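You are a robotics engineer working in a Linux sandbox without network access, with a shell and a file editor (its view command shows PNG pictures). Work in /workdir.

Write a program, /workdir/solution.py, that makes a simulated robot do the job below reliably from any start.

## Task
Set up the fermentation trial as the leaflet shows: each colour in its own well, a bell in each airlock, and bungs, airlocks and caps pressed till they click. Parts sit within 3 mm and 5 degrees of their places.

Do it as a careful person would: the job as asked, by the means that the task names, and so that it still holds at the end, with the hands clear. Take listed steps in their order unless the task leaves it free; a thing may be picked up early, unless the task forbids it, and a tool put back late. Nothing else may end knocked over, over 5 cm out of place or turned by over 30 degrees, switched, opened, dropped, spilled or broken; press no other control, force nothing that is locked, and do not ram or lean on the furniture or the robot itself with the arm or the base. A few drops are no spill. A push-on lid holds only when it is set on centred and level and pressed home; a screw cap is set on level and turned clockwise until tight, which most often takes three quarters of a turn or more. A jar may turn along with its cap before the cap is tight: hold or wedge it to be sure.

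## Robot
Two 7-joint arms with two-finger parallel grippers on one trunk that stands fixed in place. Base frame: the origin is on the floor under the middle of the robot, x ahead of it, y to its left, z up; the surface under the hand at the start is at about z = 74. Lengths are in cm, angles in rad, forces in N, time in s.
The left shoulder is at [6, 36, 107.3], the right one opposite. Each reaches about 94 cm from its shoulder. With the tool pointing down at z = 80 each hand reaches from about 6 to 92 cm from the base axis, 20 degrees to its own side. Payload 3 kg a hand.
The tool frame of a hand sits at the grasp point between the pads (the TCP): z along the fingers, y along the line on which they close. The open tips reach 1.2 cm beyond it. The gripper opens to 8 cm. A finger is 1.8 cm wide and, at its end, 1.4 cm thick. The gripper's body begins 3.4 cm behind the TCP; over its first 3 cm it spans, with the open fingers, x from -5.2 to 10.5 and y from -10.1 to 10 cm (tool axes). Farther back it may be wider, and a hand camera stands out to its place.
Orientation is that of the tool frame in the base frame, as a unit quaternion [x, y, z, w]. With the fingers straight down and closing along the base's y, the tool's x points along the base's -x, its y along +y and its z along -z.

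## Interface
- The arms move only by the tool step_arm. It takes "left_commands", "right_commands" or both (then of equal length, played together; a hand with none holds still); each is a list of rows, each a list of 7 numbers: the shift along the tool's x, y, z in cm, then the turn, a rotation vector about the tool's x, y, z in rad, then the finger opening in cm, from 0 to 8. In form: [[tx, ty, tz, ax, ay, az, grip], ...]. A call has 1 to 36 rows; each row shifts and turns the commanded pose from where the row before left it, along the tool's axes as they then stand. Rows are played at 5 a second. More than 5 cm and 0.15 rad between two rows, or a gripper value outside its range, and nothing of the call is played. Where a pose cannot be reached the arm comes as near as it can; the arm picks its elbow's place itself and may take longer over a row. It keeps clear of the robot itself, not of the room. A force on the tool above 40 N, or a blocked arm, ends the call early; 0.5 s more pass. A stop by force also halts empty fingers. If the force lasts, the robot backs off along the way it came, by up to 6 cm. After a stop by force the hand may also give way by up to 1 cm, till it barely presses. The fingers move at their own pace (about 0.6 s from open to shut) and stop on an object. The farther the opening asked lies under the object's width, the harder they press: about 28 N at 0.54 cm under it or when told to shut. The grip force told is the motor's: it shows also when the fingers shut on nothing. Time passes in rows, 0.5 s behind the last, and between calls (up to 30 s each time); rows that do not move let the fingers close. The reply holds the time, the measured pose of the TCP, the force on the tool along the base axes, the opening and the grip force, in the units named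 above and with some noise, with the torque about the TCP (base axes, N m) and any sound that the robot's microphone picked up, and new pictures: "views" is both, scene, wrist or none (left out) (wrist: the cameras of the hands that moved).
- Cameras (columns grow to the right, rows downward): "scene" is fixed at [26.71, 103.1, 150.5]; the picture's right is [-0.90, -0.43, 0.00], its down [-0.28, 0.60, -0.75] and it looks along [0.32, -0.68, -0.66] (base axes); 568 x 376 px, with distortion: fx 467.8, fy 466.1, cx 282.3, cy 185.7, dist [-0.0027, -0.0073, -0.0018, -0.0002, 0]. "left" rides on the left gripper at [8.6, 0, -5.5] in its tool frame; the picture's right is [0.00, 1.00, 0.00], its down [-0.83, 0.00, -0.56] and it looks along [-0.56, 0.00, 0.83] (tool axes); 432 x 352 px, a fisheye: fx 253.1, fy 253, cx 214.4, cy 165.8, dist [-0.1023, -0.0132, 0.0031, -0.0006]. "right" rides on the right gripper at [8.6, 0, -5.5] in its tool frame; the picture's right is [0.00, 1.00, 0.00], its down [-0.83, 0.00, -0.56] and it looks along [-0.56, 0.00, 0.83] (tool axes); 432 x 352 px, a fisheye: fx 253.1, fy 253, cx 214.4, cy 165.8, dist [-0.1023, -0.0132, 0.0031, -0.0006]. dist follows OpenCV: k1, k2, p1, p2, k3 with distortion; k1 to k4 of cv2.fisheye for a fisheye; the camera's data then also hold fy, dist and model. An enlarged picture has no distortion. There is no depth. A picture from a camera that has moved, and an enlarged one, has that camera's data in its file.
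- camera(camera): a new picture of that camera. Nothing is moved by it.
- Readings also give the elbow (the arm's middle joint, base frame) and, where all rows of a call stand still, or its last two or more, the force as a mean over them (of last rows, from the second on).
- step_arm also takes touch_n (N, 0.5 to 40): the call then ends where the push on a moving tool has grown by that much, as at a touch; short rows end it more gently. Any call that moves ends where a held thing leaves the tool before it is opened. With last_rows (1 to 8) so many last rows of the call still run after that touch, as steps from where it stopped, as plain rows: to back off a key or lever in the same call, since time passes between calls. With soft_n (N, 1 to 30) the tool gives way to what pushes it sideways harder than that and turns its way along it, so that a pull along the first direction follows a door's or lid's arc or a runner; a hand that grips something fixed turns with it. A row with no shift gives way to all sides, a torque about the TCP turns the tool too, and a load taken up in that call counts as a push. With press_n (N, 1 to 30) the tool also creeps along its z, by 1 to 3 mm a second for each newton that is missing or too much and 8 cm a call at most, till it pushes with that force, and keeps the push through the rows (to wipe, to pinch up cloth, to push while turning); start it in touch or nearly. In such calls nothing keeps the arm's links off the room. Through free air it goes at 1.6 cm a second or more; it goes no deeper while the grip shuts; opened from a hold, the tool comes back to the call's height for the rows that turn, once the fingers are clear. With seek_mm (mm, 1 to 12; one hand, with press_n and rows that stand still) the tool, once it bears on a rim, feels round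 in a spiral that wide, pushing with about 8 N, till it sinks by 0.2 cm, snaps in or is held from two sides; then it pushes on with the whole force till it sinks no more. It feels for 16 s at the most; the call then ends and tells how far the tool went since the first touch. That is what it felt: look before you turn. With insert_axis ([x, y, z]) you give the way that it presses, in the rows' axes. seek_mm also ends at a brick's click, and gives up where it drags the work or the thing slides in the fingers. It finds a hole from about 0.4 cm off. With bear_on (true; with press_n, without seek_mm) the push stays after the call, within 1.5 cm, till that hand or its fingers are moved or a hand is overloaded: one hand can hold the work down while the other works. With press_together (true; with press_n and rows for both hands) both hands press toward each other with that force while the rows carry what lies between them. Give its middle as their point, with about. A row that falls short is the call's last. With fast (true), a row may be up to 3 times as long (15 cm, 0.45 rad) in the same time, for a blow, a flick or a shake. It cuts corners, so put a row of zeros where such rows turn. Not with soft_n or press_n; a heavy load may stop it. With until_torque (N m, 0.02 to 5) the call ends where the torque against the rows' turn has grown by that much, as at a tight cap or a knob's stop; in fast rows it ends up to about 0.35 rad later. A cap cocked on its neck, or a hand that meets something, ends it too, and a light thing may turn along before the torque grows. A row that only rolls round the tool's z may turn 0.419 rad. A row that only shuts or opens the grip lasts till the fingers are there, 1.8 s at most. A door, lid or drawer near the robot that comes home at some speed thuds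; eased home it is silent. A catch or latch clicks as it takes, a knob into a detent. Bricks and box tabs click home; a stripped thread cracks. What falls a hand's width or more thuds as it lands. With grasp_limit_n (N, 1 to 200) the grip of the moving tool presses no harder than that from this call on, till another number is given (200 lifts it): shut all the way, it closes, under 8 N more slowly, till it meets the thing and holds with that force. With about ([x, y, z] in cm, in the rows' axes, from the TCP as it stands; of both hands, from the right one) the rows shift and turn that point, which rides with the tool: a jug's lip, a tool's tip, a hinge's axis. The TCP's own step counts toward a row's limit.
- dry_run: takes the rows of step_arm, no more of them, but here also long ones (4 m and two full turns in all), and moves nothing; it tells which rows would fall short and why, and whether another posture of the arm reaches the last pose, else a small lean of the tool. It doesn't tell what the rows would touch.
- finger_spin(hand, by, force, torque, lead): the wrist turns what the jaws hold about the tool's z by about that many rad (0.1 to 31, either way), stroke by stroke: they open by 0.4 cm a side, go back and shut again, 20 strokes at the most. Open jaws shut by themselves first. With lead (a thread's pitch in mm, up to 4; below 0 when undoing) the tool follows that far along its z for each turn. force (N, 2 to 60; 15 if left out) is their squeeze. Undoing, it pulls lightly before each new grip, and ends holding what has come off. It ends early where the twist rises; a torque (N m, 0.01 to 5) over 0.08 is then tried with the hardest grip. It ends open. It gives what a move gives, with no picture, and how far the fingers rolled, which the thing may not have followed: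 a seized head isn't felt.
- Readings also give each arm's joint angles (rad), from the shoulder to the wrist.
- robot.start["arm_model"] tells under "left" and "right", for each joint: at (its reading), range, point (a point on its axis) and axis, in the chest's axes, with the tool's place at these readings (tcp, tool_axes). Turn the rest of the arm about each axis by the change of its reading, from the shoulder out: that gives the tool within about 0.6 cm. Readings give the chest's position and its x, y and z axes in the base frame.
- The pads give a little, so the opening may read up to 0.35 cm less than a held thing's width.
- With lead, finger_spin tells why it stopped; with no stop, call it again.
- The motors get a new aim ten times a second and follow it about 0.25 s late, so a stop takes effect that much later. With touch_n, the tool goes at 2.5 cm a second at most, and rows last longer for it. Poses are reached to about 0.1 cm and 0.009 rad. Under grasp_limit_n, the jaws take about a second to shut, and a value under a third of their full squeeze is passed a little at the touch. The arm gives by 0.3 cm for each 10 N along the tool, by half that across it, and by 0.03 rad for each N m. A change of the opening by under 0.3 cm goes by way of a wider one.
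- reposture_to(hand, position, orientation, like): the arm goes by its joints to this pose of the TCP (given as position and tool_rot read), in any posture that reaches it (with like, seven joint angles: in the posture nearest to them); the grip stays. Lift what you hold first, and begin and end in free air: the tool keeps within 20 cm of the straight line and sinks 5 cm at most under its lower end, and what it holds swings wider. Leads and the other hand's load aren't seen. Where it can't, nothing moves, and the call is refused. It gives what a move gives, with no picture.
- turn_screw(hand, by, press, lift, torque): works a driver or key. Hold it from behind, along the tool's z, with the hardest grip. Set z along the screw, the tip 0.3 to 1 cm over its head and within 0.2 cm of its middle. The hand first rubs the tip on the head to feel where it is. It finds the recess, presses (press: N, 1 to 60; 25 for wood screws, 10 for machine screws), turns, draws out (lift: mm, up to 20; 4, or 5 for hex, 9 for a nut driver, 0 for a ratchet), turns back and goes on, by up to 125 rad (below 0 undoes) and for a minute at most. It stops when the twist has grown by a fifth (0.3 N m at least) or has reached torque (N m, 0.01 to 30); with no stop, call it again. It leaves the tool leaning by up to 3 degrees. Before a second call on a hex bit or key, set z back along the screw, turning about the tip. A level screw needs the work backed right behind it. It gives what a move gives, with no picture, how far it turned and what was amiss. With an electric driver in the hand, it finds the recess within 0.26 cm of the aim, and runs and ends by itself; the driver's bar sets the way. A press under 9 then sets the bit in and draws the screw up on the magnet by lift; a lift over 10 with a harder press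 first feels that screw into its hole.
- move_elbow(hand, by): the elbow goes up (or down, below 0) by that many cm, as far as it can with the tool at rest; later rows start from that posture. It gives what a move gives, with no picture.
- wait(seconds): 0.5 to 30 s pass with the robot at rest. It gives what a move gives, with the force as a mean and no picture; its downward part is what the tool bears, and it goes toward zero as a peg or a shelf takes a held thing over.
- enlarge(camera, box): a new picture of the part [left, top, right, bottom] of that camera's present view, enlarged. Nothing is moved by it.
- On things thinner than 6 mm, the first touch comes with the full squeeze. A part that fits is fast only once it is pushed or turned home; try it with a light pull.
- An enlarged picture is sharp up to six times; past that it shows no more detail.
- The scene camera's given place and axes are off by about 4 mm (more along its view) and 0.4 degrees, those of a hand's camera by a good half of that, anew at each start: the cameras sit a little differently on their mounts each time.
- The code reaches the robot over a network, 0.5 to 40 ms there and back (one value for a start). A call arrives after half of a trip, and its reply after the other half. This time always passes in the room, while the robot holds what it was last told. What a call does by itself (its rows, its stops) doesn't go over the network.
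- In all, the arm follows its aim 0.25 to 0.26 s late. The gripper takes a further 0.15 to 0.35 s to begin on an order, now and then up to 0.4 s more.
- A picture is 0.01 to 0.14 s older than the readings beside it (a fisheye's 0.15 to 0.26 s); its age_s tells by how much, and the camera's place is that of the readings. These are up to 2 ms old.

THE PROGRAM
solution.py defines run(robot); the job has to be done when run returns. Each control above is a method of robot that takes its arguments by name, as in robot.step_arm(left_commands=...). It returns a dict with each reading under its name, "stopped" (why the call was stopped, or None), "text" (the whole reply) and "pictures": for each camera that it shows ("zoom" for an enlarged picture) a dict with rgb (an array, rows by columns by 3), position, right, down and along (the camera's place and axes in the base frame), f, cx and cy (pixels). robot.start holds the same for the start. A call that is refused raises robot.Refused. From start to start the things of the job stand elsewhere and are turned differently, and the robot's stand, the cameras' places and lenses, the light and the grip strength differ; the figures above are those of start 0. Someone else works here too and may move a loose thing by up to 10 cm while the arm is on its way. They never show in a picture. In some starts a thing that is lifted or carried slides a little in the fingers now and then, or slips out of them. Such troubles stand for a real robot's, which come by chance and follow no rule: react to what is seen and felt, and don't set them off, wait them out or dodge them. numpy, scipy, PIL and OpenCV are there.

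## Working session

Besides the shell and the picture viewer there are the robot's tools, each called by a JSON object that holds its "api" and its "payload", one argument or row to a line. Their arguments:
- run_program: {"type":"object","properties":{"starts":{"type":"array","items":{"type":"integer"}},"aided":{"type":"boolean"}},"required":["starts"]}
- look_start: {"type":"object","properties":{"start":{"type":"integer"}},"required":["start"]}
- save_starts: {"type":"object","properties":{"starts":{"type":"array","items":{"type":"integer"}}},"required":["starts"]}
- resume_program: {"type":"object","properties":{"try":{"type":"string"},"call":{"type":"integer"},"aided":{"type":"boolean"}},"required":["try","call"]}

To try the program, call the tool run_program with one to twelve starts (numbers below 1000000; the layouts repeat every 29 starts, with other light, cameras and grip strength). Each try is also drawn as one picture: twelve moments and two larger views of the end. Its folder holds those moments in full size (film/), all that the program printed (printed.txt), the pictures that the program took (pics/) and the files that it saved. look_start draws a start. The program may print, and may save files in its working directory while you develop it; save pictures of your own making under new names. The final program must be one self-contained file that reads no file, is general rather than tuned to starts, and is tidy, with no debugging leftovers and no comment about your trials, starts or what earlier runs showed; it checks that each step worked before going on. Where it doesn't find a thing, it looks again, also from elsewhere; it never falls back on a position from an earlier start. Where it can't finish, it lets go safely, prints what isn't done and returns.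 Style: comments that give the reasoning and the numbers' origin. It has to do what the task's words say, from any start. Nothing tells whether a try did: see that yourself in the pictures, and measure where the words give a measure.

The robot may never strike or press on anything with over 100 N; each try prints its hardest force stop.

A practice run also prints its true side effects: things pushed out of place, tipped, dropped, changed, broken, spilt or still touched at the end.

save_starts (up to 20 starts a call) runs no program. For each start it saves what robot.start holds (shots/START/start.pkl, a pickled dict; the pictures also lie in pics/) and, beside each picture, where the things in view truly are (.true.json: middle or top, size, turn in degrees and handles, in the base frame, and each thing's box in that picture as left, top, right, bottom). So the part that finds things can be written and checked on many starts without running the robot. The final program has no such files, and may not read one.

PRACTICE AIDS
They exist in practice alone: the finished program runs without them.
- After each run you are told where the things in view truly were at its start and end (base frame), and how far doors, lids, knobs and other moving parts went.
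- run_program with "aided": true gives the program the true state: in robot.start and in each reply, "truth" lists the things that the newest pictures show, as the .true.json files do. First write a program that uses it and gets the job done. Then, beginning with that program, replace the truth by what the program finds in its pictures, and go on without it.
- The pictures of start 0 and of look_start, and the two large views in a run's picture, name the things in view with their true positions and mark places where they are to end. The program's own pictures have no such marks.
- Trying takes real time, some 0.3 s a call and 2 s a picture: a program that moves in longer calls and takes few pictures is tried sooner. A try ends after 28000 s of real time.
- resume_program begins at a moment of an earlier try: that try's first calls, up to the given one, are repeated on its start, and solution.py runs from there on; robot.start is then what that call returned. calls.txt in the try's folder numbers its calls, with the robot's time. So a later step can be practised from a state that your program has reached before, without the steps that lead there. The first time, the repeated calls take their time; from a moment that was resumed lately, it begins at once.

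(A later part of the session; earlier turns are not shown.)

```bash
cd /workdir/dev; cat src/20_find.py src/30_measure.py
```

```text
# ---------------------------------------------------------------- finding things

MAP_STEP = 0.5
MAP_X, MAP_Y = np.arange(15, 120, MAP_STEP), np.arange(-85, 105, MAP_STEP)   # all that the arms reach
MAP = np.stack(np.meshgrid(MAP_X, MAP_Y, 0.0, indexing="ij"), -1)[:, :, 0]


def overhead(views, z, known=(), table=None):
    """Map of the level z: for each material, the share of the views that show it there."""
    votes = np.zeros((HIDDEN + 1,) + MAP.shape[:2], np.float32)
    points = MAP + z * UP
    for view in views:
        pixels = view.project(points).astype(np.float32)
        labels = cv2.remap(view.labels(known, table), pixels, None, cv2.INTER_NEAREST,
                           borderMode=cv2.BORDER_CONSTANT, borderValue=HIDDEN)
        # Near views are sharper and less often blocked.
        votes += (labels == np.arange(HIDDEN + 1)[:, None, None]) * (30 / norm(points - view.eye)) ** 3
    return votes[:HIDDEN] / np.maximum(votes[:HIDDEN].sum(0), 1e-6)


class Table:
    """The table top's outline: the hull of the largest patch of wood."""

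    def __init__(self, views):
        wood = ndimage.binary_opening(overhead(views, TABLE_Z)[WOOD] > 0.6, iterations=2)
        patches, _ = ndimage.label(wood)
        cells = np.argwhere(patches == np.bincount(patches[wood]).argmax())
        hull = cv2.fillConvexPoly(np.zeros(wood.shape, np.uint8), cv2.convexHull(cells[:, ::-1].astype(np.int32)), 1)
        self.depth = ndimage.distance_transform_edt(np.pad(hull, 1))[1:-1, 1:-1] * MAP_STEP

    def inside(self, points):
        """How far points lie within the table's edge (0 beyond it)."""
        cells = (points[..., :2] - MAP[0, 0, :2]) / MAP_STEP
        return ndimage.map_coordinates(self.depth, np.moveaxis(cells, -1, 0), order=1)


def best_match(pattern, headings):
    """Best place and heading on the maps for a pattern.

    pattern(x, y) lists (map, region, weight); the score adds up the regions' weighted means.
    """
    span = np.arange(-26, 26.1, MAP_STEP)
    grid = np.stack(np.meshgrid(span, span, 0.0, indexing="ij"), -1)[:, :, 0]
    best = (-np.inf, None)
    for heading in headings:
        x, y, _ = np.moveaxis(local(turn("z", heading), grid), -1, 0)
        score = sum(cv2.filter2D(layer, -1, (region * weight / region.sum()).astype(np.float32),
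                                 borderType=cv2.BORDER_CONSTANT) for layer, region, weight in pattern(x, y))
        if score.max() > best[0]:
            cell = np.unravel_index(score.argmax(), score.shape)
            best = (score.max(), shift(*MAP[cell][:2], TABLE_Z) @ turn("z", heading))
    return best


def within(x, y, half_length, half_width):
    return (np.abs(x) < half_length) & (np.abs(y) < half_width)


def from_wells(x, y):
    return np.min([np.hypot(x - well, y) for well in WELLS], 0)


def find_block(views, table):
    """The block, by its three rings, with their colours in the order of WELLS; or None."""
    shares = overhead(views, TABLE_Z + BLOCK_TOP, table=table)
    tinted = shares[[RED, GREEN, BLUE]].sum(0)

    def pattern(x, y):
        ring = np.abs(from_wells(x, y) - np.mean(RING)) < 0.35
        return [(tinted, ring, 0.6), (shares[PALE], within(x, y, 16, 4.4) & ~ring, 0.4)]

    score, pose = best_match(pattern, range(0, 180, 3))
    if score < 0.45:    # plain pale ground scores 0.4
        return None
    x, y, _ = np.moveaxis(local(pose, MAP), -1, 0)
    rings = [np.abs(np.hypot(x - well, y) - np.mean(RING)) < 0.5 for well in WELLS]
    block = Thing("block", pose=pose)
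    block.rings = max(itertools.permutations((RED, GREEN, BLUE)),
                      key=lambda order: sum(shares[colour][ring].sum() for colour, ring in zip(order, rings)))
    return block


def find_plate(views, known, table):
    """The plate, a pale strip with three holes, on its stand or on the table; or None."""
    matches = []
    for lift in (STAND_TOP, 0.0):
        pale = overhead(views, TABLE_Z + lift + PLATE[2], known, table)[PALE]

        def pattern(x, y):
            strip, hole = within(x, y, *PLATE[:2]), from_wells(x, y)
            return [(pale, strip & (hole > NECK_HOLE), 1.0), (pale, hole < 1.4, -0.5),
                    (pale, within(x, y, 17.5, 4.3) & ~within(x, y, 16.2, 3.3), -0.5)]

        score, pose = best_match(pattern, range(0, 180, 3))
        matches.append((score, Thing("plate", pose=shift(z=lift) @ pose)))
    score, plate = max(matches, key=lambda match: match[0])
    return plate if score > 0.5 else None


def find_leaflet(views, known, table):
    """The leaflet, by its lower edge: paper behind it and wood before it; or None."""
    shares = overhead(views, TABLE_Z, known, table)

    def pattern(x, y):
        return [(shares[PALE], within(x, y - 3, 21, 3), 1.0), (shares[PALE], within(x, y + 1.2, 21, 1), -0.5),
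                (shares[WOOD], within(np.abs(x) - 23.5, y - 1, 2, 2), 0.3)]

    score, pose = best_match(pattern, range(-135, -44, 3))    # it faces the robot
    return Thing("leaflet", pose=pose) if score > 0.6 else None


def find_rack(views, known, table):
    """The airlock rack, a pale bar that only has to be kept clear of; or None."""
    pale = overhead(views, TABLE_Z + 3.3, known, table)[PALE]
    score, pose = best_match(lambda x, y: [(pale, within(x, y, 9.5, 2), 1.0)], range(0, 180, 3))
    return Thing("rack", pose=pose) if score > 0.7 else None


def paint(part, view):
    """The part as the view would show it: a patch of materials, and its top left pixel."""
    profile = PROFILES[part.kind]
    rings = profile[:, :1, None] * circle(16) + profile[:, 1:2, None] * UP
    pixels = view.project(carry(part.pose, rings))
    border = int(0.9 * view.scale(part.middle())) + 3
    corner = np.floor(pixels.min((0, 1))).astype(int) - border
    patch = np.zeros(np.ceil(pixels.max((0, 1)) - corner).astype(int)[::-1] + border, np.uint8)
    levels = (profile[:-1, 1] + profile[1:, 1]) / 2
    for face in np.argsort(-np.abs(levels - local(part.pose, view.eye)[2])):    # the far faces first
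        material = {TINT: part.colour, CLEAR: PALE}.get(profile[face, 2], DARK)
        hull = cv2.convexHull(np.rint((pixels[face:face + 2].reshape(-1, 2) - corner) * 16).astype(np.int32))
        cv2.fillConvexPoly(patch, hull, int(material), shift=4)
    return patch, corner


def crop(labels, corner, shape):
    rows, columns = (np.arange(n) + start for n, start in zip(shape, corner[::-1]))
    outside = ((rows < 0) | (rows >= labels.shape[0]))[:, None] | (columns < 0) | (columns >= labels.shape[1])
    return np.where(outside, HIDDEN, labels.take(rows, 0, mode="clip").take(columns, 1, mode="clip"))


def likeness(part, view, labels):
    """Overlap (0 to 1) of the painted part with the picture, the view's weight, and what it shows there."""
    if not view.contains(view.project(part.middle())):
        return 0.0, 0.0, np.zeros(HIDDEN + 1)
    patch, corner = paint(part, view)
    seen = crop(labels, corner, patch.shape)
    something = (seen != WOOD) & (seen != HIDDEN)
    body = (patch != WOOD) & (seen != HIDDEN)
    halo = (cv2.distanceTransform(np.uint8(patch == WOOD), cv2.DIST_L2, 3) < 0.8 * view.scale(part.middle()))
    # Another material than expected counts a little: blur, glints and labels cause that.
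    hits = (body & (seen == patch)).sum() * 0.7 + (body & something).sum() * 0.3
    overlap = hits / max((body | (halo & something)).sum(), 1)
    weight = (body.sum() / (patch != WOOD).sum()) ** 2 * view.scale(part.middle()) ** 2
    return overlap, weight, np.bincount(seen[halo], minlength=HIDDEN + 1)


def rate(part, sights):
    overlaps, weights, counts = zip(*(likeness(part, *sight) for sight in sights))
    # The constant, a third of a full view's weight, holds back guesses from mere glimpses.
    return np.dot(overlaps, weights) / (sum(weights) + 10), sum(counts)


def patches(view, labels):
    """(centre pixel, area in square cm, count of each material) of all that is not table."""
    something = ndimage.binary_opening((labels != WOOD) & (labels != HIDDEN), iterations=2)
    marks, _ = ndimage.label(something)
    for number, window in enumerate(ndimage.find_objects(marks), 1):
        mask = marks[window] == number
        centre = (np.argwhere(mask).mean(0) + [span.start for span in window])[::-1]
        area = mask.sum() / view.scale(view.ground(centre, TABLE_Z + 2)) ** 2
        if area > 2.0:    # half of a bell seen from above
            yield centre, area, np.bincount(labels[window][mask], minlength=HIDDEN + 1)


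def attitudes(kind):
    yield resting(kind, "upright")
    if kind in ("bung", "airlock"):     # a cap or a bell has the same outline either way up
        yield resting(kind, "inverted")
    if kind != "cap":
        yield from (resting(kind, "lying", heading) for heading in range(0, 360, 30))


def guesses(view, labels):
    """For each patch in one view, the best fitting pose of each kind of part that it may be."""
    for centre, area, counts in patches(view, labels):
        colour = max(COLOUR_NAMES, key=lambda colour: counts[colour])
        main = counts.argmax()
        if main == YELLOW:
            kinds = ["bell"]
        elif main == PALE:
            kinds = ["airlock"]
        else:
            kinds = ["bottle"] if area > 24 else ["bung", "cap"] if main != DARK else []
        for kind in kinds:
            options = []
            for rest in attitudes(kind):
                part = Thing(kind, colour, rest)
                z = part.middle()[2]
                part.pose = shift(*view.ground(centre, z)[:2]) @ rest
                for _ in range(2):      # line up the centre of what would be in sight
                    patch, corner = paint(part, view)
                    shown = np.argwhere((patch != WOOD) & (crop(labels, corner, patch.shape) != HIDDEN))
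                    painted = shown.mean(0)[::-1] + corner if len(shown) else centre
                    part.pose = shift(*(view.ground(centre, z) - view.ground(painted, z))) @ part.pose
                options.append((likeness(part, view, labels)[0], part))
            # One view often cannot tell standing from lying, so upright is always kept too.
            best = max(options, key=lambda option: option[0])
            yield from (part for overlap, part in {id(o): o for o in (options[0], best)}.values() if overlap > 0.4)


def polish(part, sights):
    """Slide and turn a part to where it agrees best with all views; returns that agreement."""
    score = rate(part, sights)[0]
    for step in (0.8, 0.4, 0.2):
        moves = [shift(x=step), shift(y=step)] + ([turn("z", 20 * step)] if abs(part.pose[2, 2]) < 0.5 else [])
        for move in moves + [np.linalg.inv(move) for move in moves]:
            about = shift(*part.middle())
            moved = part.at(about @ move @ np.linalg.inv(about) @ part.pose)
            better = rate(moved, sights)[0]
            if better > score:
                score, part.pose = better, moved.pose
    return score


def find_parts(views, known, table):
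    """All round parts on the table, the surest first."""
    sights = [(view, view.labels(known, table)) for view in views]
    rated = [(*rate(part, sights), part) for sight in sights for part in guesses(*sight)]
    candidates = []
    for score, counts, part in sorted(rated, key=lambda entry: -entry[0]):
        if score < 0.25 or any(other.kind == part.kind and norm(other.middle() - part.middle()) < 2
                               and dot(other.pose[:3, 2], part.pose[:3, 2]) > 0.5 for other in candidates):
            continue
        if part.kind != "bell":     # an airlock's thin band shows its colour in few of the views
            part.colour = max((RED, GREEN, BLUE), key=lambda colour: counts[colour])
        part.score = polish(part, sights) + 0.03 * part.pose[2, 2]     # in doubt it stands upright
        candidates.append(part)
    found = []
    for part in sorted(candidates, key=lambda part: -part.score):
        room = 0.8 * PROFILES[part.kind][:, 0].max()
        if part.score > 0.45 and all(distance(solid, part.middle()) > room
                                     for other in found for solid in other.solids()):
            found.append(part)
    return found


# ---------------------------------------------------------------- measuring by edges
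# An edge sample is a row: a point (3), the edge's direction (3), a direction into the
# material that it bounds (3), and that material.

def edge_rows(points, along, inward, material):
    columns = [np.broadcast_to(part, points.shape) for part in (points, along, inward)]
    return np.column_stack(columns + [np.broadcast_to(material, len(points))])


def line_edge(start, end, inward, material, spacing):
    start, end = np.array(start, float), np.array(end, float)
    count = max(1, int(norm(end - start) / spacing))
    points = start + (np.arange(count)[:, None] + 0.5) / count * (end - start)
    return edge_rows(points, unit(end - start), inward, material)


def ring_edge(x, z, radius, material, inside):
    radial = circle(max(10, int(12 * radius)))
    return edge_rows([x, 0, z] + radius * radial, np.cross(UP, radial), -radial if inside else radial, material)


def round_edges(part, eye):
    """Outlines and colour borders of a round part, for an eye given in the part's frame."""
    profile = PROFILES[part.kind]
    materials = np.where(profile[:, 2] == TINT, part.colour, profile[:, 2])
    slopes = unit(np.diff(profile[:, :2], axis=0))
    rows = []
    for i in range(1, len(profile) - 1):
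        (radius, z, _), radial = profile[i], circle(max(12, int(26 * profile[i, 0])))
        points = radius * radial + z * UP
        below, above = (radial * dr + dz * UP for dr, dz in slopes[i - 1:i + 1])
        seen_below, seen_above = (dot(radial * dz - dr * UP, eye - points) > 0 for dr, dz in slopes[i - 1:i + 1])
        border = materials[i - 1] != materials[i] or materials[i] == CLEAR
        use_below = seen_below & (~seen_above | (materials[i - 1] < materials[i]))
        rows.append(edge_rows(points, np.cross(UP, radial), np.where(use_below[:, None], -below, above),
                              np.where(use_below, materials[i - 1], materials[i]))
                    [(seen_below != seen_above) | (border & seen_below)])
        # The two lines along which the sight grazes the face above this circle.
        (dr, dz), (next_radius, next_z, _) = slopes[i], profile[i + 1]
        grazing = (radius + dr / max(dz, 1e-6) * (eye[2] - z)) / max(norm(eye[:2]), 1e-6)
        if next_z - z > 0.4 and abs(grazing) < 0.95:
            for side in (-1, 1):
                angle = np.arctan2(eye[1], eye[0]) + side * np.arccos(grazing)
                out = np.array([np.cos(angle), np.sin(angle), 0])
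                rows.append(line_edge(radius * out + z * UP, next_radius * out + next_z * UP, -out, materials[i], 0.25))
    rows = np.vstack(rows)
    path = rows[:, None, :3] + unit(eye - rows[:, None, :3]) * np.arange(0.1, 12, 0.15)[:, None]
    width = np.interp(path[..., 2], profile[1:-1, 1], profile[1:-1, 0], left=0, right=0)
    return rows[~(norm(path[..., :2]) < width - 0.04).any(1)]      # not behind the part itself


def strip_edges(half_length, half_width, z):
    x, y = half_length, half_width
    return [row for side in (-1, 1) for row in (
        line_edge((1 - x, side * y, z), (x - 1, side * y, z), (0, -side, 0), PALE, 0.6),
        line_edge((side * x, 1 - y, z), (side * x, y - 1, z), (-side, 0, 0), PALE, 0.4))]


def plate_edges(eye):
    """The plate's outlines: upper edges where a wall faces away from the eye, else lower ones."""
    rows = np.vstack(strip_edges(*PLATE) + [ring_edge(x, PLATE[2], NECK_HOLE, PALE, False) for x in WELLS])
    facing = dot(rows[:, 6:9], eye - rows[:, :3]) < 0
    rows[facing, 2] = 0
    # A hole's lower edge shows only where the sight passes through its upper opening.
    top = rows[:, :3] + (eye - rows[:, :3]) * PLATE[2] / max(eye[2], 1)
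    covered = facing & within(top[:, 0], top[:, 1], *PLATE[:2]) & (from_wells(top[:, 0], top[:, 1]) > NECK_HOLE)
    return rows[~covered]


def edges_of(thing, eye):
    if thing.kind in PROFILES:
        return round_edges(thing, local(thing.pose, eye))
    if thing.kind == "plate":
        return plate_edges(local(thing.pose, eye))
    if thing.kind == "block":
        rows = [ring_edge(x, BLOCK_TOP, radius, colour, radius == RING[1])
                for x, colour in zip(WELLS, thing.rings) for radius in RING]
    elif thing.kind == "rack":
        rows = strip_edges(9.5, 2.0, 3.3)
    else:
        up_sheet = SHEET[:3, 1]
        rows = [line_edge((-21, 0, 0), (21, 0, 0), up_sheet, PALE, 0.8)] + [
            line_edge((x, 0, 0), (x, 0, 0) + 20 * up_sheet, (-np.sign(x), 0, 0), PALE, 0.8) for x in (-21, 21)]
    return np.vstack(rows)


def visible_edges(thing, view, others):
    """The thing's edge samples, in the base frame, that nothing hides from the view."""
    rows = edges_of(thing, view.eye)
    rows[:, :3] = carry(thing.pose, rows[:, :3])
    rows[:, 3:9] = (rows[:, 3:9].reshape(-1, 3) @ thing.pose[:3, :3].T).reshape(-1, 6)
    sight = rows[:, :3] - view.eye
    solids = view.hand + [solid for other in others for solid in other.solids()]
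    hidden = blocked(solids, view.eye, unit(sight), 0.08, norm(sight) - 0.3)
    return rows[~hidden & view.contains(view.project(rows[:, :3]), 4)]


def edge_evidence(view, rows, reach):
    """Look across each edge sample, reach cm to both sides.

    Returns the samples' pixels and normals, the offsets looked at (in pixels), and for each
    sample and offset how much an edge of the right kind shows there (0 to 1).
    """
    pixels = view.project(rows[:, :3])
    along = unit(view.project(rows[:, :3] + 0.01 * rows[:, 3:6]) - pixels)
    normals = along[:, ::-1] * [1, -1]
    normals *= -np.sign(dot(view.project(rows[:, :3] + 0.01 * rows[:, 6:9]) - pixels, normals) + 1e-9)[:, None]
    count = int(2 * reach * view.scale(rows[:, :3].mean(0))) + 12
    offsets = np.arange(-count, count + 1) * 0.5
    across = pixels[:, None] + offsets[:, None] * normals[:, None]
    rgb = sum(view.colours(across + aside * along[:, None]) for aside in (-1.5, 0, 1.5)) / 3
    slope = norm(ndimage.gaussian_filter1d(rgb, 1.5, axis=1, order=1)) * 2

    # Going outwards, the sample's material has to fade: by hue, by darkness or by paleness.
    # A pale thing in the hand's shadow is darker than the table, but still greyer.
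    hue, light = hues(rgb), np.log(rgb[..., 2] + rgb[..., 1] + 20)
    material = rows[:, 9:]

    def fall(signal):
        return np.roll(signal, 5, 1) - np.roll(signal, -5, 1)

    fade = np.select([material == colour for colour in COLOUR_NAMES] + [material == DARK, material == CLEAR],
                     [fall(hue[colour]) for colour in COLOUR_NAMES] + [-fall(light) / 0.25, np.abs(fall(light)) / 0.04],
                     np.maximum(fall(light) / 0.08, -fall(hue[WOOD]) / 0.5))
    peak = (slope >= np.roll(slope, 1, 1)) & (slope > np.roll(slope, -1, 1)) & view.contains(across, 2)
    evidence = peak * np.clip(fade, 0, 1) * slope / (slope + 1.5)      # grain gives slopes of about 1
    evidence[:, :5] = evidence[:, -5:] = 0
    before, after = np.roll(slope, 1, 1), np.roll(slope, -1, 1)
    exact = offsets + 0.25 * (after - before) / np.maximum(2 * slope - before - after, 1e-6)
    return pixels, normals, np.where(peak, exact, offsets), evidence


class Fit:
    """Moves a thing, within a given spread, until its edges lie on those in the views.

    The six unknowns are a shift and a turn in the axes of `frame`; `spread` holds their
    standard deviations.  With `camera`, that camera's error on its mount is fitted as well.
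    """

    def __init__(self, thing, views, spread, others=(), frame=None, camera=None):
        self.thing, self.views, self.others, self.camera = thing.at(thing.pose), views, others, camera
        self.frame = shift(*thing.middle()) if frame is None else frame
        self.start = np.linalg.inv(self.frame) @ thing.pose
        # A hand camera sits about 0.2 cm and 0.25 degrees off its stated place.
        self.spread = np.maximum(np.r_[spread, [0.25] * 3 + [0.006] * 3 if camera else []], 1e-4)
        self.state = np.zeros(len(self.spread))
        random = np.random.default_rng(0)
        for share in (1.0, 0.4, 0.15):
            self._search(share * self.spread * random.standard_normal((3000, len(self.state))))
        for tolerance in (3, 2, 1.3, 1, 1):
            self._refine(tolerance)
        self._apply(self.state)
        self.pose = self.thing.pose

    def _apply(self, state):
        self.thing.pose = self.frame @ motion(state[:3], state[3:6]) @ self.start
        if self.camera:
            self.camera.correction = motion(state[6:9], state[9:])

    def _look(self, view, reach):
        """Edge evidence at the present state, and how each unknown moves the samples across their edges."""
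        self._apply(self.state)
        rows = visible_edges(self.thing, view, self.others)
        if len(rows) < 8:
            return None
        pixels, normals, offsets, evidence = edge_evidence(view, rows, reach)
        own, gradient = local(self.thing.pose, rows[:, :3]), []
        for nudge in np.eye(len(self.state)) * 1e-4:
            self._apply(self.state + nudge)
            gradient.append(dot(view.project(carry(self.thing.pose, own)) - pixels, normals) / 1e-4)
        # An edge counts as met within a pixel, or within the 0.03 cm to which sizes are known.
        return np.transpose(gradient), offsets, evidence, max(1.0, 0.03 * view.scale(self.thing.middle()))

    def _looks(self, reach):
        return [look for look in (self._look(view, reach) for view in self.views) if look]

    def _search(self, steps):
        """Take the best of many random steps, so that no stray edge nearby catches the fit."""
        steps[0] = 0
        score = np.zeros(len(steps))
        samples = 0
        for gradient, offsets, evidence, slack in self._looks(3 * steps[:, :3].std(0).max() + 0.3):
            moved = steps @ gradient.T
            blur = 2 * max(slack, 0.15 * np.sqrt((moved ** 2).mean()))
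            soft = np.minimum(ndimage.gaussian_filter1d(evidence, blur, axis=1, mode="constant") * 2.5 * blur, 1)
            index = np.clip(np.rint(2 * moved).astype(int) + offsets.shape[1] // 2, 0, offsets.shape[1] - 1)
            score += soft[np.arange(len(soft)), index].sum(1)
            samples += len(soft)
        prior = (((self.state + steps) / self.spread) ** 2).sum(1)
        self.state = self.state + steps[np.argmax(score / max(samples, 1) - 0.008 * prior)]

    def _refine(self, tolerance):
        """One step of weighted least squares towards the nearest edges."""
        information, pull = np.diag(self.spread ** -2.0), -self.state / self.spread ** 2
        met = []
        for gradient, offsets, evidence, slack in self._looks(0.3):
            weights = evidence * np.exp(-0.5 * (offsets / (1.3 * tolerance * slack)) ** 2)
            nearest = np.arange(len(weights)), weights.argmax(1)
            # Neighbouring samples share their errors: a view is worth about 30 free ones.
            weight = weights[nearest] * min(1, 30 / len(weights)) / (0.5 * slack) ** 2
            information += gradient.T @ (gradient * weight[:, None])
            pull += gradient.T @ (weight * offsets[nearest])
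            met += list(weights[nearest] > 0.25)
        self.state = self.state + np.linalg.solve(information, pull)
        self.samples, self.support = len(met), np.mean(met) if met else 0.0
```

```bash
cd /workdir/dev; cat src/40_arm.py src/50_plan.py
```

```text
# ---------------------------------------------------------------- reach and clearance

# Link lengths and joint ranges, from the robot's arm model.
UPPER_ARM, FOREARM, WRIST_OFFSET, WRIST_TO_TCP = 32.66, 39.27, 8.8, 20.7
FOREARM_KINK = np.radians(12.1)       # between the line elbow-wrist and the fifth joint's axis
ELBOW_KINK = np.radians(14.6)         # between the line shoulder-elbow and the third joint's axis
LONGEST = 71.6                        # shoulder to wrist; the arm is quite straight at 71.9
BEND_RANGE, ROLL_RANGE = (-0.576, 3.124), (-3.648, 2.077)      # joints 6 and 7
LINK_RADIUS = 6.0
FORK = 7.0                            # the forearm reaches the wrist this far to its inner side

Posture = namedtuple("Posture", "strain roll wrist elbow inward")


def shoulder(side):
    return np.array([6.0, 36.0 * side, 107.3])


def ramp(value, start, end):
    """0 up to start, growing to 1 at end and infinite beyond."""
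    share = np.maximum((value - start) / (end - start), 0)
    return np.where(share > 1, np.inf, share ** 2)


def postures(side, tools):
    """The easiest posture of the left (side 1) or right (-1) arm for each tool pose.

    Each angle of the last joint fixes the wrist's place, and with it the elbow's.  Strain
    grows near the arm's limits and with an elbow swung aside; it is infinite out of reach.
    """
    roll = np.linspace(ROLL_RANGE[0] + 0.1, ROLL_RANGE[1] - 0.1, 111)[:, None]
    x, y, z, tcp = (tools[:, None, :3, i] for i in range(4))
    offset = -np.cos(roll) * x - side * np.sin(roll) * y
    wrist = tcp - WRIST_TO_TCP * z - WRIST_OFFSET * offset
    line = wrist - shoulder(side)
    length, line = norm(line), unit(line)
    spread = np.arccos(np.clip((FOREARM ** 2 + length ** 2 - UPPER_ARM ** 2) / (2 * FOREARM * length), -1, 1))
    ratio = np.cos(spread + FOREARM_KINK) / np.hypot(dot(z, line), dot(offset, line))
    bend = np.arctan2(dot(offset, line), dot(z, line)) - np.arccos(np.clip(ratio, -1, 1))
    axis = np.cos(bend)[..., None] * z + np.sin(bend)[..., None] * offset
    raised = unit(line * dot(axis, line)[..., None] - axis)
    swing = np.arccos(np.clip(dot(raised, unit(UP - line * line[..., 2:])), -1, 1))
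    strain = (np.where(ratio > 1, np.inf, 0) + 3 * ramp(swing, 0, 1.1) + 2 * ramp(length, 67, LONGEST)
              + ramp(-length, -36, -26) + 2 * ramp(-bend, -0.5, -BEND_RANGE[0] - 0.15)
              + ramp(np.abs(roll[:, 0] - np.mean(ROLL_RANGE)), 2.3, 2.8))
    elbow = wrist + FOREARM * (np.sin(spread)[..., None] * raised - np.cos(spread)[..., None] * line)
    best = np.arange(len(tools)), strain.argmin(1)
    return Posture(strain[best], roll[best[1], 0], wrist[best], elbow[best], side * np.cross(z, offset)[best])


def surface(solids, spacing):
    """Points spread over the faces of solids."""
    clouds = []
    for solid in solids:
        axes = [np.linspace(-1, 1, int(np.ceil(2 * half / spacing)) + 1) for half in solid.half]
        grid = np.stack(np.meshgrid(*axes), -1).reshape(-1, 3)
        points = grid[np.abs(grid).max(1) == 1] * solid.half
        if solid.rounding:
            points[:, :2] = unit(points[:, :2]) * np.minimum(norm(points[:, :2]), solid.rounding)[:, None]
        clouds.append(carry(solid.pose, points))
    return np.vstack(clouds)


BODY_POINTS = surface(HAND_BODY, 1.4)
AMPLE = 4.0     # room beyond this is of no interest


def clearance(points, things):
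    """Least distance to the things, up to AMPLE, for each of a stack of point clouds."""
    centres = points.mean(1)
    radii = norm(points - centres[:, None]).max(1)
    room = np.full(len(points), AMPLE)
    for solid in (solid for thing in things for solid in thing.solids()):
        near = distance(solid, centres) < radii + room
        if near.any():
            room[near] = np.minimum(room[near], distance(solid, points[near]).min(1))
    return room


def arm_clearance(tools, posture, things):
    """Room around the hand's body, the wrist and the forearm."""
    body = carry(tools, BODY_POINTS)
    flange = carry(tools, np.array([[0, 0, -17.0], [0, 0, -WRIST_TO_TCP - 2]]))
    forearm = np.linspace(posture.wrist, posture.elbow, 10, axis=1)
    links = np.concatenate([flange, forearm, forearm[:, :6] + FORK * posture.inward[:, None]], 1)
    room = np.minimum(body[..., 2].min(1), links[..., 2].min(1) - LINK_RADIUS) - TABLE_Z
    for solid in (solid for thing in things for solid in thing.solids()):
        room = np.minimum(room, distance(solid, links).min(1) - LINK_RADIUS)
    return np.minimum(room, clearance(body, things))


def swing_and_twist(tool):
    """A tool's orientation as a lean of its axis (rotation vector) after a turn about the vertical."""
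    axis = np.cross(-UP, tool[:3, 2])
    swing = unit(axis) * np.arctan2(norm(axis), -tool[2, 2])
    rest = motion((0, 0, 0), -swing) @ tool @ FINGERS_DOWN
    return swing, np.degrees(np.arctan2(rest[1, 0], rest[0, 0]))


def crossings(side, start, end):
    """Paths from over start to over end, the low and direct ones first."""
    (swing_a, twist_a), (swing_b, twist_b) = swing_and_twist(start), swing_and_twist(end)
    short = (twist_b - twist_a + 180) % 360 - 180
    a, b = start[:3, 3], end[:3, 3]
    inward = unit(np.array([35, 25 * side, 0]) - (a + b) / 2 * [1, 1, 0])
    for bulge, rise in sorted(itertools.product((0, 10, 22), (0, 3, 6, 9, 13, 17, 22, 28)), key=sum):
        over_a, over_b = (np.r_[point[:2], max(point[2], min(a[2], b[2]) + rise)] for point in (a, b))
        for twist in (short, short - 360 * np.sign(short)):
            count = int(max(norm(over_b - over_a) / 3, abs(twist) / 8, norm(swing_b - swing_a) / 0.13, bulge)) + 2
            path = []
            for share in np.linspace(0, 1, count):
                place = over_a + share * (over_b - over_a) + inward * bulge * np.sin(np.pi * share)
                path.append(motion(place, swing_a + share * (swing_b - swing_a))
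                            @ turn("z", twist_a + share * twist) @ FINGERS_DOWN)
            yield np.array(path)


# ---------------------------------------------------------------- moving an arm

class Trouble(Exception):
    """A step went wrong; the job gets the hands clear and makes another attempt."""


class Changed(Trouble):
    """The table is no longer as it was last seen, so the job looks it over first."""


class Arm:
    def __init__(self, robot, name, sounds):
        self.robot, self.name, self.sounds = robot, name, sounds
        self.side = 1 if name == "left" else -1
        self.camera = Camera()
        self.grip = 8.0
        self.held = None        # the held thing, its pose in the tool frame
        self.grasp = None       # how it was taken
        self._read(robot.start)
        self.first_view = self._view(robot.start["pictures"][name])
        # Rows add to the commanded pose, which the hand misses by some 0.05 cm and 0.004 rad,
        # anew in each call.  So that pose is estimated over several calls; doubt is the
        # variance of its place and turn in units of one such miss.
        self.command, self.doubt = self.tool, np.ones(2)

    def _read(self, reply):
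        self.reply = reply
        self.tool = motion(reply[f"{self.name}_position"],
                           Rotation.from_quat(reply[f"{self.name}_tool_rot"]).as_rotvec())
        self.opening = reply[f"{self.name}_opening"]
        self.joints = reply[f"{self.name}_joint angles"]
        self.roll = self.joints[6]

    def _call(self, control, **arguments):
        reply = getattr(self.robot, control)(**arguments)
        self.sounds.update(re.findall(r"\w+", reply.get("heard") or ""))
        return reply

    def _view(self, picture):
        load = placed(self.tool, self.held.solids()) if self.held else []
        return View(picture, self.camera, self.tool, self.opening, load)

    def play(self, poses, pace=4.8, **options):
        """Go through the poses at pace cm a row; returns why the arm stopped early, or None."""
        rows, last = [], self.command
        for pose in poses:
            spin = rotation_vector(np.linalg.inv(last) @ pose)
            way = pose[:3, 3] - last[:3, 3]
            count = max(1, int(np.ceil(max(norm(way) / pace, norm(spin) / 0.145))))
            for _ in range(count):
                row = np.r_[way @ last[:3, :3], spin] / count
                last = last @ motion(row[:3], row[3:])
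                rows.append((row, last))
        for first in range(0, len(rows), 36):
            batch = rows[first:first + 36]
            commands = {f"{self.name}_commands": [[*map(float, row), float(self.grip)] for row, _ in batch]}
            self._read(self._call("step_arm", views="none", **commands, **options))
            self._track(batch[-1][1], bool(self.reply["stopped"]) or "press_n" in options)
            if self.reply["stopped"]:
                return self.reply["stopped"]
        return None

    def _track(self, aimed, interrupted):
        travel = norm(aimed[:3, 3] - self.command[:3, 3])
        self.doubt = self.doubt + [0.05 + self.doubt[1] * (travel / 12) ** 2, 0.05]
        miss = np.linalg.inv(aimed) @ self.tool
        if interrupted or norm(miss[:3, 3]) > 0.5 or norm(rotation_vector(miss)) > 0.03:
            # Under load the hand gives, so only the next reading in free air can be trusted.
            self.command, self.doubt = self.tool, np.full(2, 30.0)
            return
        gain = self.doubt / (self.doubt + 1)
        self.command = aimed @ motion(gain[0] * miss[:3, 3], gain[1] * rotation_vector(miss))
        self.doubt = gain

    def move(self, *poses, **options):
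        """A move that nothing should stop."""
        stopped = self.play(poses, **options)
        if stopped or norm(self.tool[:3, 3] - poses[-1][:3, 3]) > 1.0:
            raise Trouble(f"the {self.name} arm stopped short")

    def rise(self, height):
        return self.play([shift(z=height) @ self.command], pace=1.5)

        self.grip = min(opening, 8.0)
        self.play([self.command])

    def holding(self):
        """Whether the part is still between the fingers."""
        return self.opening > self.grasp.width - 0.9

    def load(self):
        """The held part in the base frame."""
        return self.held.at(self.tool @ self.held.pose)

    def push(self, forces):
        """Push down with each force in turn until something clicks; returns whether it did.

        A push pins the bottle to its well, and the hand's slightest sway then levers at the
        bung.  So the forces grow in small steps, at a pace that overshoots them by only 3 N.
        """
        snaps = self.sounds["snap"]
        for force in forces:
            # The hand gives by up to 0.09 cm for each newton.
            self.play([shift(z=-1.2 - 0.1 * force) @ self.command], pace=0.1, touch_n=force)
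            if self.sounds["snap"] > snaps or (self.held and not self.holding()):
                break
        return self.sounds["snap"] > snaps

    def outline(self):
        """Points on the fingers and on what they hold, in the tool frame."""
        return surface(finger_solids(max(self.grip, self.opening)) + (self.held.solids() if self.held else []), 1.2)

    def route(self, target, things):
        """Poses from over the hand to over the target that keep clear of the things; or None."""
        outline = self.outline()
        for path in crossings(self.side, self.command, target):
            points = carry(path, outline)
            if points[..., 2].min() < TABLE_Z + 2.5:
                continue
            posture = postures(self.side, path)
            # The last joint has less than a full turn, so only one way round may be open.
            if np.isinf(posture.strain).any() or np.abs(np.diff(np.r_[self.roll, posture.roll])).max() > 1.0:
                continue
            if min(clearance(points, things).min(), arm_clearance(path, posture, things).min()) > 1.8:
                return list(path)
        return None

    def travel(self, target, things, grip=None):
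        path = self.route(target, things)
        if path is None:
            raise Trouble(f"the {self.name} arm has no clear way")
        self.move(path[0], *path)       # a pause at the corner, which the lagging arm would cut
        self.raise_elbow()
        if path[-1][2, 3] > target[2, 3] + 0.01:
            self.move(target)
        if grip is not None and abs(grip - self.grip) > 0.05:
            self.set_grip(grip)

    def raise_elbow(self):
        """Left alone, the elbow drifts aside from move to move until the shoulder winds up."""
        if abs(self.joints[2]) < 0.45:      # from here the tool strays under 2 cm on the way back
            return
        posture = postures(self.side, self.command[None])
        wrist, elbow = (point[0] - shoulder(self.side) for point in (posture.wrist, posture.elbow))
        ahead = unit(wrist * [1, 1, 0])
        # With the elbow on top the third joint is at 0 and the first points at the wrist.
        like = [-self.side * np.arctan2(ahead[1], ahead[0]), np.arctan2(dot(elbow, ahead), elbow[2]) - ELBOW_KINK,
                0.0, *self.joints[3:6], posture.roll[0]]
        with contextlib.suppress(self.robot.Refused):       # then the posture stays as it is
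            self._read(self._call(
                "reposture_to", hand=self.name, position=self.command[:3, 3].tolist(), like=[*map(float, like)],
                orientation=Rotation.from_matrix(self.command[:3, :3]).as_quat().tolist()))
            self._track(self.command, False)

    def settle(self):
        """Pictures are up to 0.26 s old and the arm creeps for a second after a move."""
        self._read(self._call("wait", seconds=1.0))

    def look(self):
        return self._view(self._call("camera", camera=self.name)["pictures"][self.name])

    def view_from(self, tool):
        """What the camera would have in sight with the hand there."""
        view = copy.copy(self.first_view)
        view.mount = tool @ np.linalg.inv(view.tool) @ view.mount
        view.hand = placed(tool, finger_solids(self.opening) + HAND_BODY[:1])
        return view

    def zoom(self, points, margin):
        """An enlarged picture of the square around the points, with margin cm to spare."""
        view = self.view_from(self.tool)
        pixels = view.project(points)
        low, high = pixels.min(0), pixels.max(0)
        size = (high - low).max() + 2 * margin * view.scale(points.mean(0))
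        size = np.clip(size, 72, 330)      # 72 px is the sharp limit, six times
        corner = np.clip((low + high - size) / 2, 0, view.size - size)
        area = [int(n) for n in (*corner, *(corner + size))]
        return self._view(self._call("enlarge", camera=self.name, box=area)["pictures"]["zoom"])


# ---------------------------------------------------------------- choosing grasps

# How each part goes in: what it sits on, the height of its seat over that thing's frame, how
# far above the seat it can first touch, the push at which it is felt to have arrived, and the
# further pushes until it clicks.  Bungs and airlocks click at about 6 N, caps at 11 to 16 N.
Joint = namedtuple("Joint", "base height entry touch pushes")
JOINTS = {
    "bottle": Joint("block", 0.8, 2.2, 4, ()),
    "plate": Joint("block", 9.8, 2.75, 7, ()),
    "bung": Joint("bottle", 10.15, 1.6, 5, (7, 11, 16)),
    "airlock": Joint("bung", 0.93, 2.17, 4, (6, 9, 13)),
    "bell": Joint("airlock", 3.55, 3.8, 2.5, ()),
    "cap": Joint("airlock", 6.6, 0.8, 6, (11, 14, 17, 21)),
}

# Where the fingers take a round part: its width there, the middle of that stretch, and the
# lowest height that they may reach without touching what the part goes into.
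Handle = namedtuple("Handle", "width middle lowest")
HANDLES = {
    "bottle": Handle(3.13, 10.5, 9.6),
    "bung": Handle(3.29, 2.35, 1.65),
    "airlock": Handle(3.28, 5.2, 4.8),
    "bell": Handle(2.24, 1.45, 1.65),
    "cap": Handle(4.1, 0.7, 0.13),
}

# pose: the tool in the part's frame; final: the part can be seated with this grasp.
Grasp = namedtuple("Grasp", "pose width opening cost final")
Move = namedtuple("Move", "cost arm grasp tool roll")
HOVER = 7.0     # from this far above a grasp the part is in the middle of the picture


def finger_reach(tilt):
    """How far below the TCP the fingers end when the tool is tilted about its closing line."""
    return TIP * np.cos(np.radians(tilt)) + FINGER_HALF_WIDTH * abs(np.sin(np.radians(tilt)))


def leaning(height, tilt, short=0.0):
    """A tool pose on a part's axis, or short of it.  A positive tilt raises the camera's side."""
    return shift(x=np.sign(tilt) * short, z=height) @ turn("y", tilt) @ FINGERS_DOWN


def plate_grasps():
    grasps = [Grasp(leaning(0.08 + finger_reach(tilt), tilt), 5.5, 7.3, (tilt / 15) ** 2, True) for tilt in (0, 10, 20)]
    # With a finger in a neck hole the hand can lean outwards and stays narrow across the
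    # plate; that serves to fetch it from afar or from beside the block.
    for x, width, cost in ((4.25, 4.5, 1.0), (13.1, 5.2, 3.5)):
        for side, tilt in itertools.product((-1, 1), range(-20, 46, 5)):
            pose = shift(x=side * x) @ turn("z", 90) @ leaning(0.08 + finger_reach(tilt), tilt, abs(tilt) / 120)
            grasps.append(Grasp(pose, width, width + 2.0, cost + (tilt / 25) ** 2, False))
    return grasps


def grasps_of(part):
    """Tilting outwards and gripping with the very tips both add reach."""
    if part.kind == "plate":
        return plate_grasps()
    width, middle, lowest = HANDLES[part.kind]
    # A part that lies on the table is also too low for the fingers to reach past its axis.
    # With the camera's side lowered, the picture tells less about depth.
    grasps = [Grasp(leaning(lowest + finger_reach(tilt), tilt, short), width, width + 1.7,
                    (tilt / 30) ** 2 + 0.4 * (tilt < 0) + 3 * short, True)
              for tilt in range(-70, 71, 5) for short, least in ((0, 0), (0.45, 25), (0.85, 50)) if abs(tilt) >= least]
    if part.pose[2, 2] < 0.7:       # these serve to turn it over on the table
        for side, tilt, short in itertools.product((-1, 1), range(75, 151, 15), (0, 0.45)):
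            height = min(middle, part.height() - 0.1 - finger_reach(180 - tilt)) if tilt > 90 else middle
            grasps.append(Grasp(leaning(height, side * tilt, short), width, width + 1.7, 1 + ((tilt - 90) / 40) ** 2 + short, False))
    return grasps


def side_grasps(part):
    """Grasps for a seated bung or airlock from beside what it carries; they pass a cap on the way down."""
    height = {"bung": 2.5, "airlock": 4.3}[part.kind]
    return [Grasp(leaning(height, tilt, 0.85), HANDLES[part.kind].width, 5.8, 0, True) for tilt in (70, 75, 80, 90)]


def spins_of(part):
    """The turns about its own axis that leave a part as it is."""
    angles = np.radians(np.arange(0, 360, 180 if part.kind == "plate" else 6))
    return np.array([motion((0, 0, 0), angle * UP) for angle in angles])


def crowding(room, least):
    return np.where(room < least, np.inf, 1.5 / np.maximum(room, least) - 1.5 / AMPLE)


def rate_tools(arm, part, grasp, tools, things, straddled=()):
    """Cost of having the hand at each tool pose on the part, and the last joint's angle there."""
    posture = postures(arm.side, tools)
    cost = posture.strain + 0.3 * postures(arm.side, shift(z=HOVER) @ tools).strain
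    fingers = carry(tools, surface(finger_solids(grasp.opening), 0.9))
    cost[fingers[..., 2].min(1) < TABLE_Z + 0.02] = np.inf
    open_ = np.isfinite(cost)
    if open_.any():
        reachable = Posture(*(values[open_] for values in posture))
        # The least room allows for places known to 0.3 cm and for the spacing of the points.
        cost[open_] += crowding(arm_clearance(tools[open_], reachable, things + [part]), 0.8)
        beside = [thing for thing in things if thing not in straddled and (thing.kind, part.kind) != ("stand", "plate")]
        cost[open_] += 0.5 * crowding(clearance(fingers[open_], beside), 0.45)
    return cost, posture.roll


def best_move(arm, part, grasp, things, straddled=(), roll=None):
    """The best way round for this grasp on the part, or None; roll is the joint angle to stay near."""
    tools = part.pose @ spins_of(part) @ grasp.pose
    cost, rolls = rate_tools(arm, part, grasp, tools, things, straddled)
    cost += 0.12 * np.abs(rolls - (arm.roll if roll is None else roll))
    best = cost.argmin()
    return Move(cost[best], arm, grasp, tools[best], rolls[best]) if np.isfinite(cost[best]) else None


def possible_picks(arms, part, things, final_only=False):
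    """Ways to pick the part up, the best first; those far worse than an arm's best are left out."""
    grasps = sorted((grasp for grasp in grasps_of(part) if grasp.final or not final_only), key=lambda grasp: grasp.cost)
    picks = []
    for arm in arms:
        best = np.inf
        for grasp in grasps:
            move = grasp.cost < best + (2.5 if part.pose[2, 2] > 0.7 else 8) and best_move(arm, part, grasp, things)
            if move:
                picks.append(move._replace(cost=move.cost + grasp.cost))
                best = min(best, picks[-1].cost)
    return sorted(picks, key=lambda move: move.cost)


def best_transfer(picks, put_for):
    """The best pick for which put_for finds a move to put the part down, with the cost of both."""
    best = None
    for pick in picks:
        if best and pick.cost > best.cost:
            break
        put = put_for(pick)
        if put and not (best and best.cost < pick.cost + put.cost):
            best = pick._replace(cost=pick.cost + put.cost)
    return best


def free_places(part, things, table):
    """Poses in which the part could rest on open table within easy reach, the best first."""
    if part.kind == "plate":
        rests = [shift(z=TABLE_Z) @ turn("z", heading) for heading in range(0, 180, 30)]
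    elif part.pose[2, 2] > 0.7:
        rests = [resting(part.kind, "upright")]
    else:
        rests = [resting(part.kind, "lying", heading) for heading in range(0, 360, 45)]
    poses = np.array([shift(x, y) @ rest for x in range(34, 70, 4) for y in range(-44, 45, 4) for rest in rests])
    points = carry(poses, surface(SOLIDS[part.kind], 2.0))
    # Room is measured out to 12 cm, which is what the hand needs all round.
    room = np.min([distance(solid, points).min(1) for thing in things for solid in thing.solids()], 0)
    room = np.minimum(room, table.inside(points).min(1) - 2)
    merit = np.minimum(room, 12) - 0.12 * norm(poses[:, :2, 3] - [52, 0])
    return [part.at(poses[i]) for i in np.argsort(-merit) if room[i] > 3.5]
```

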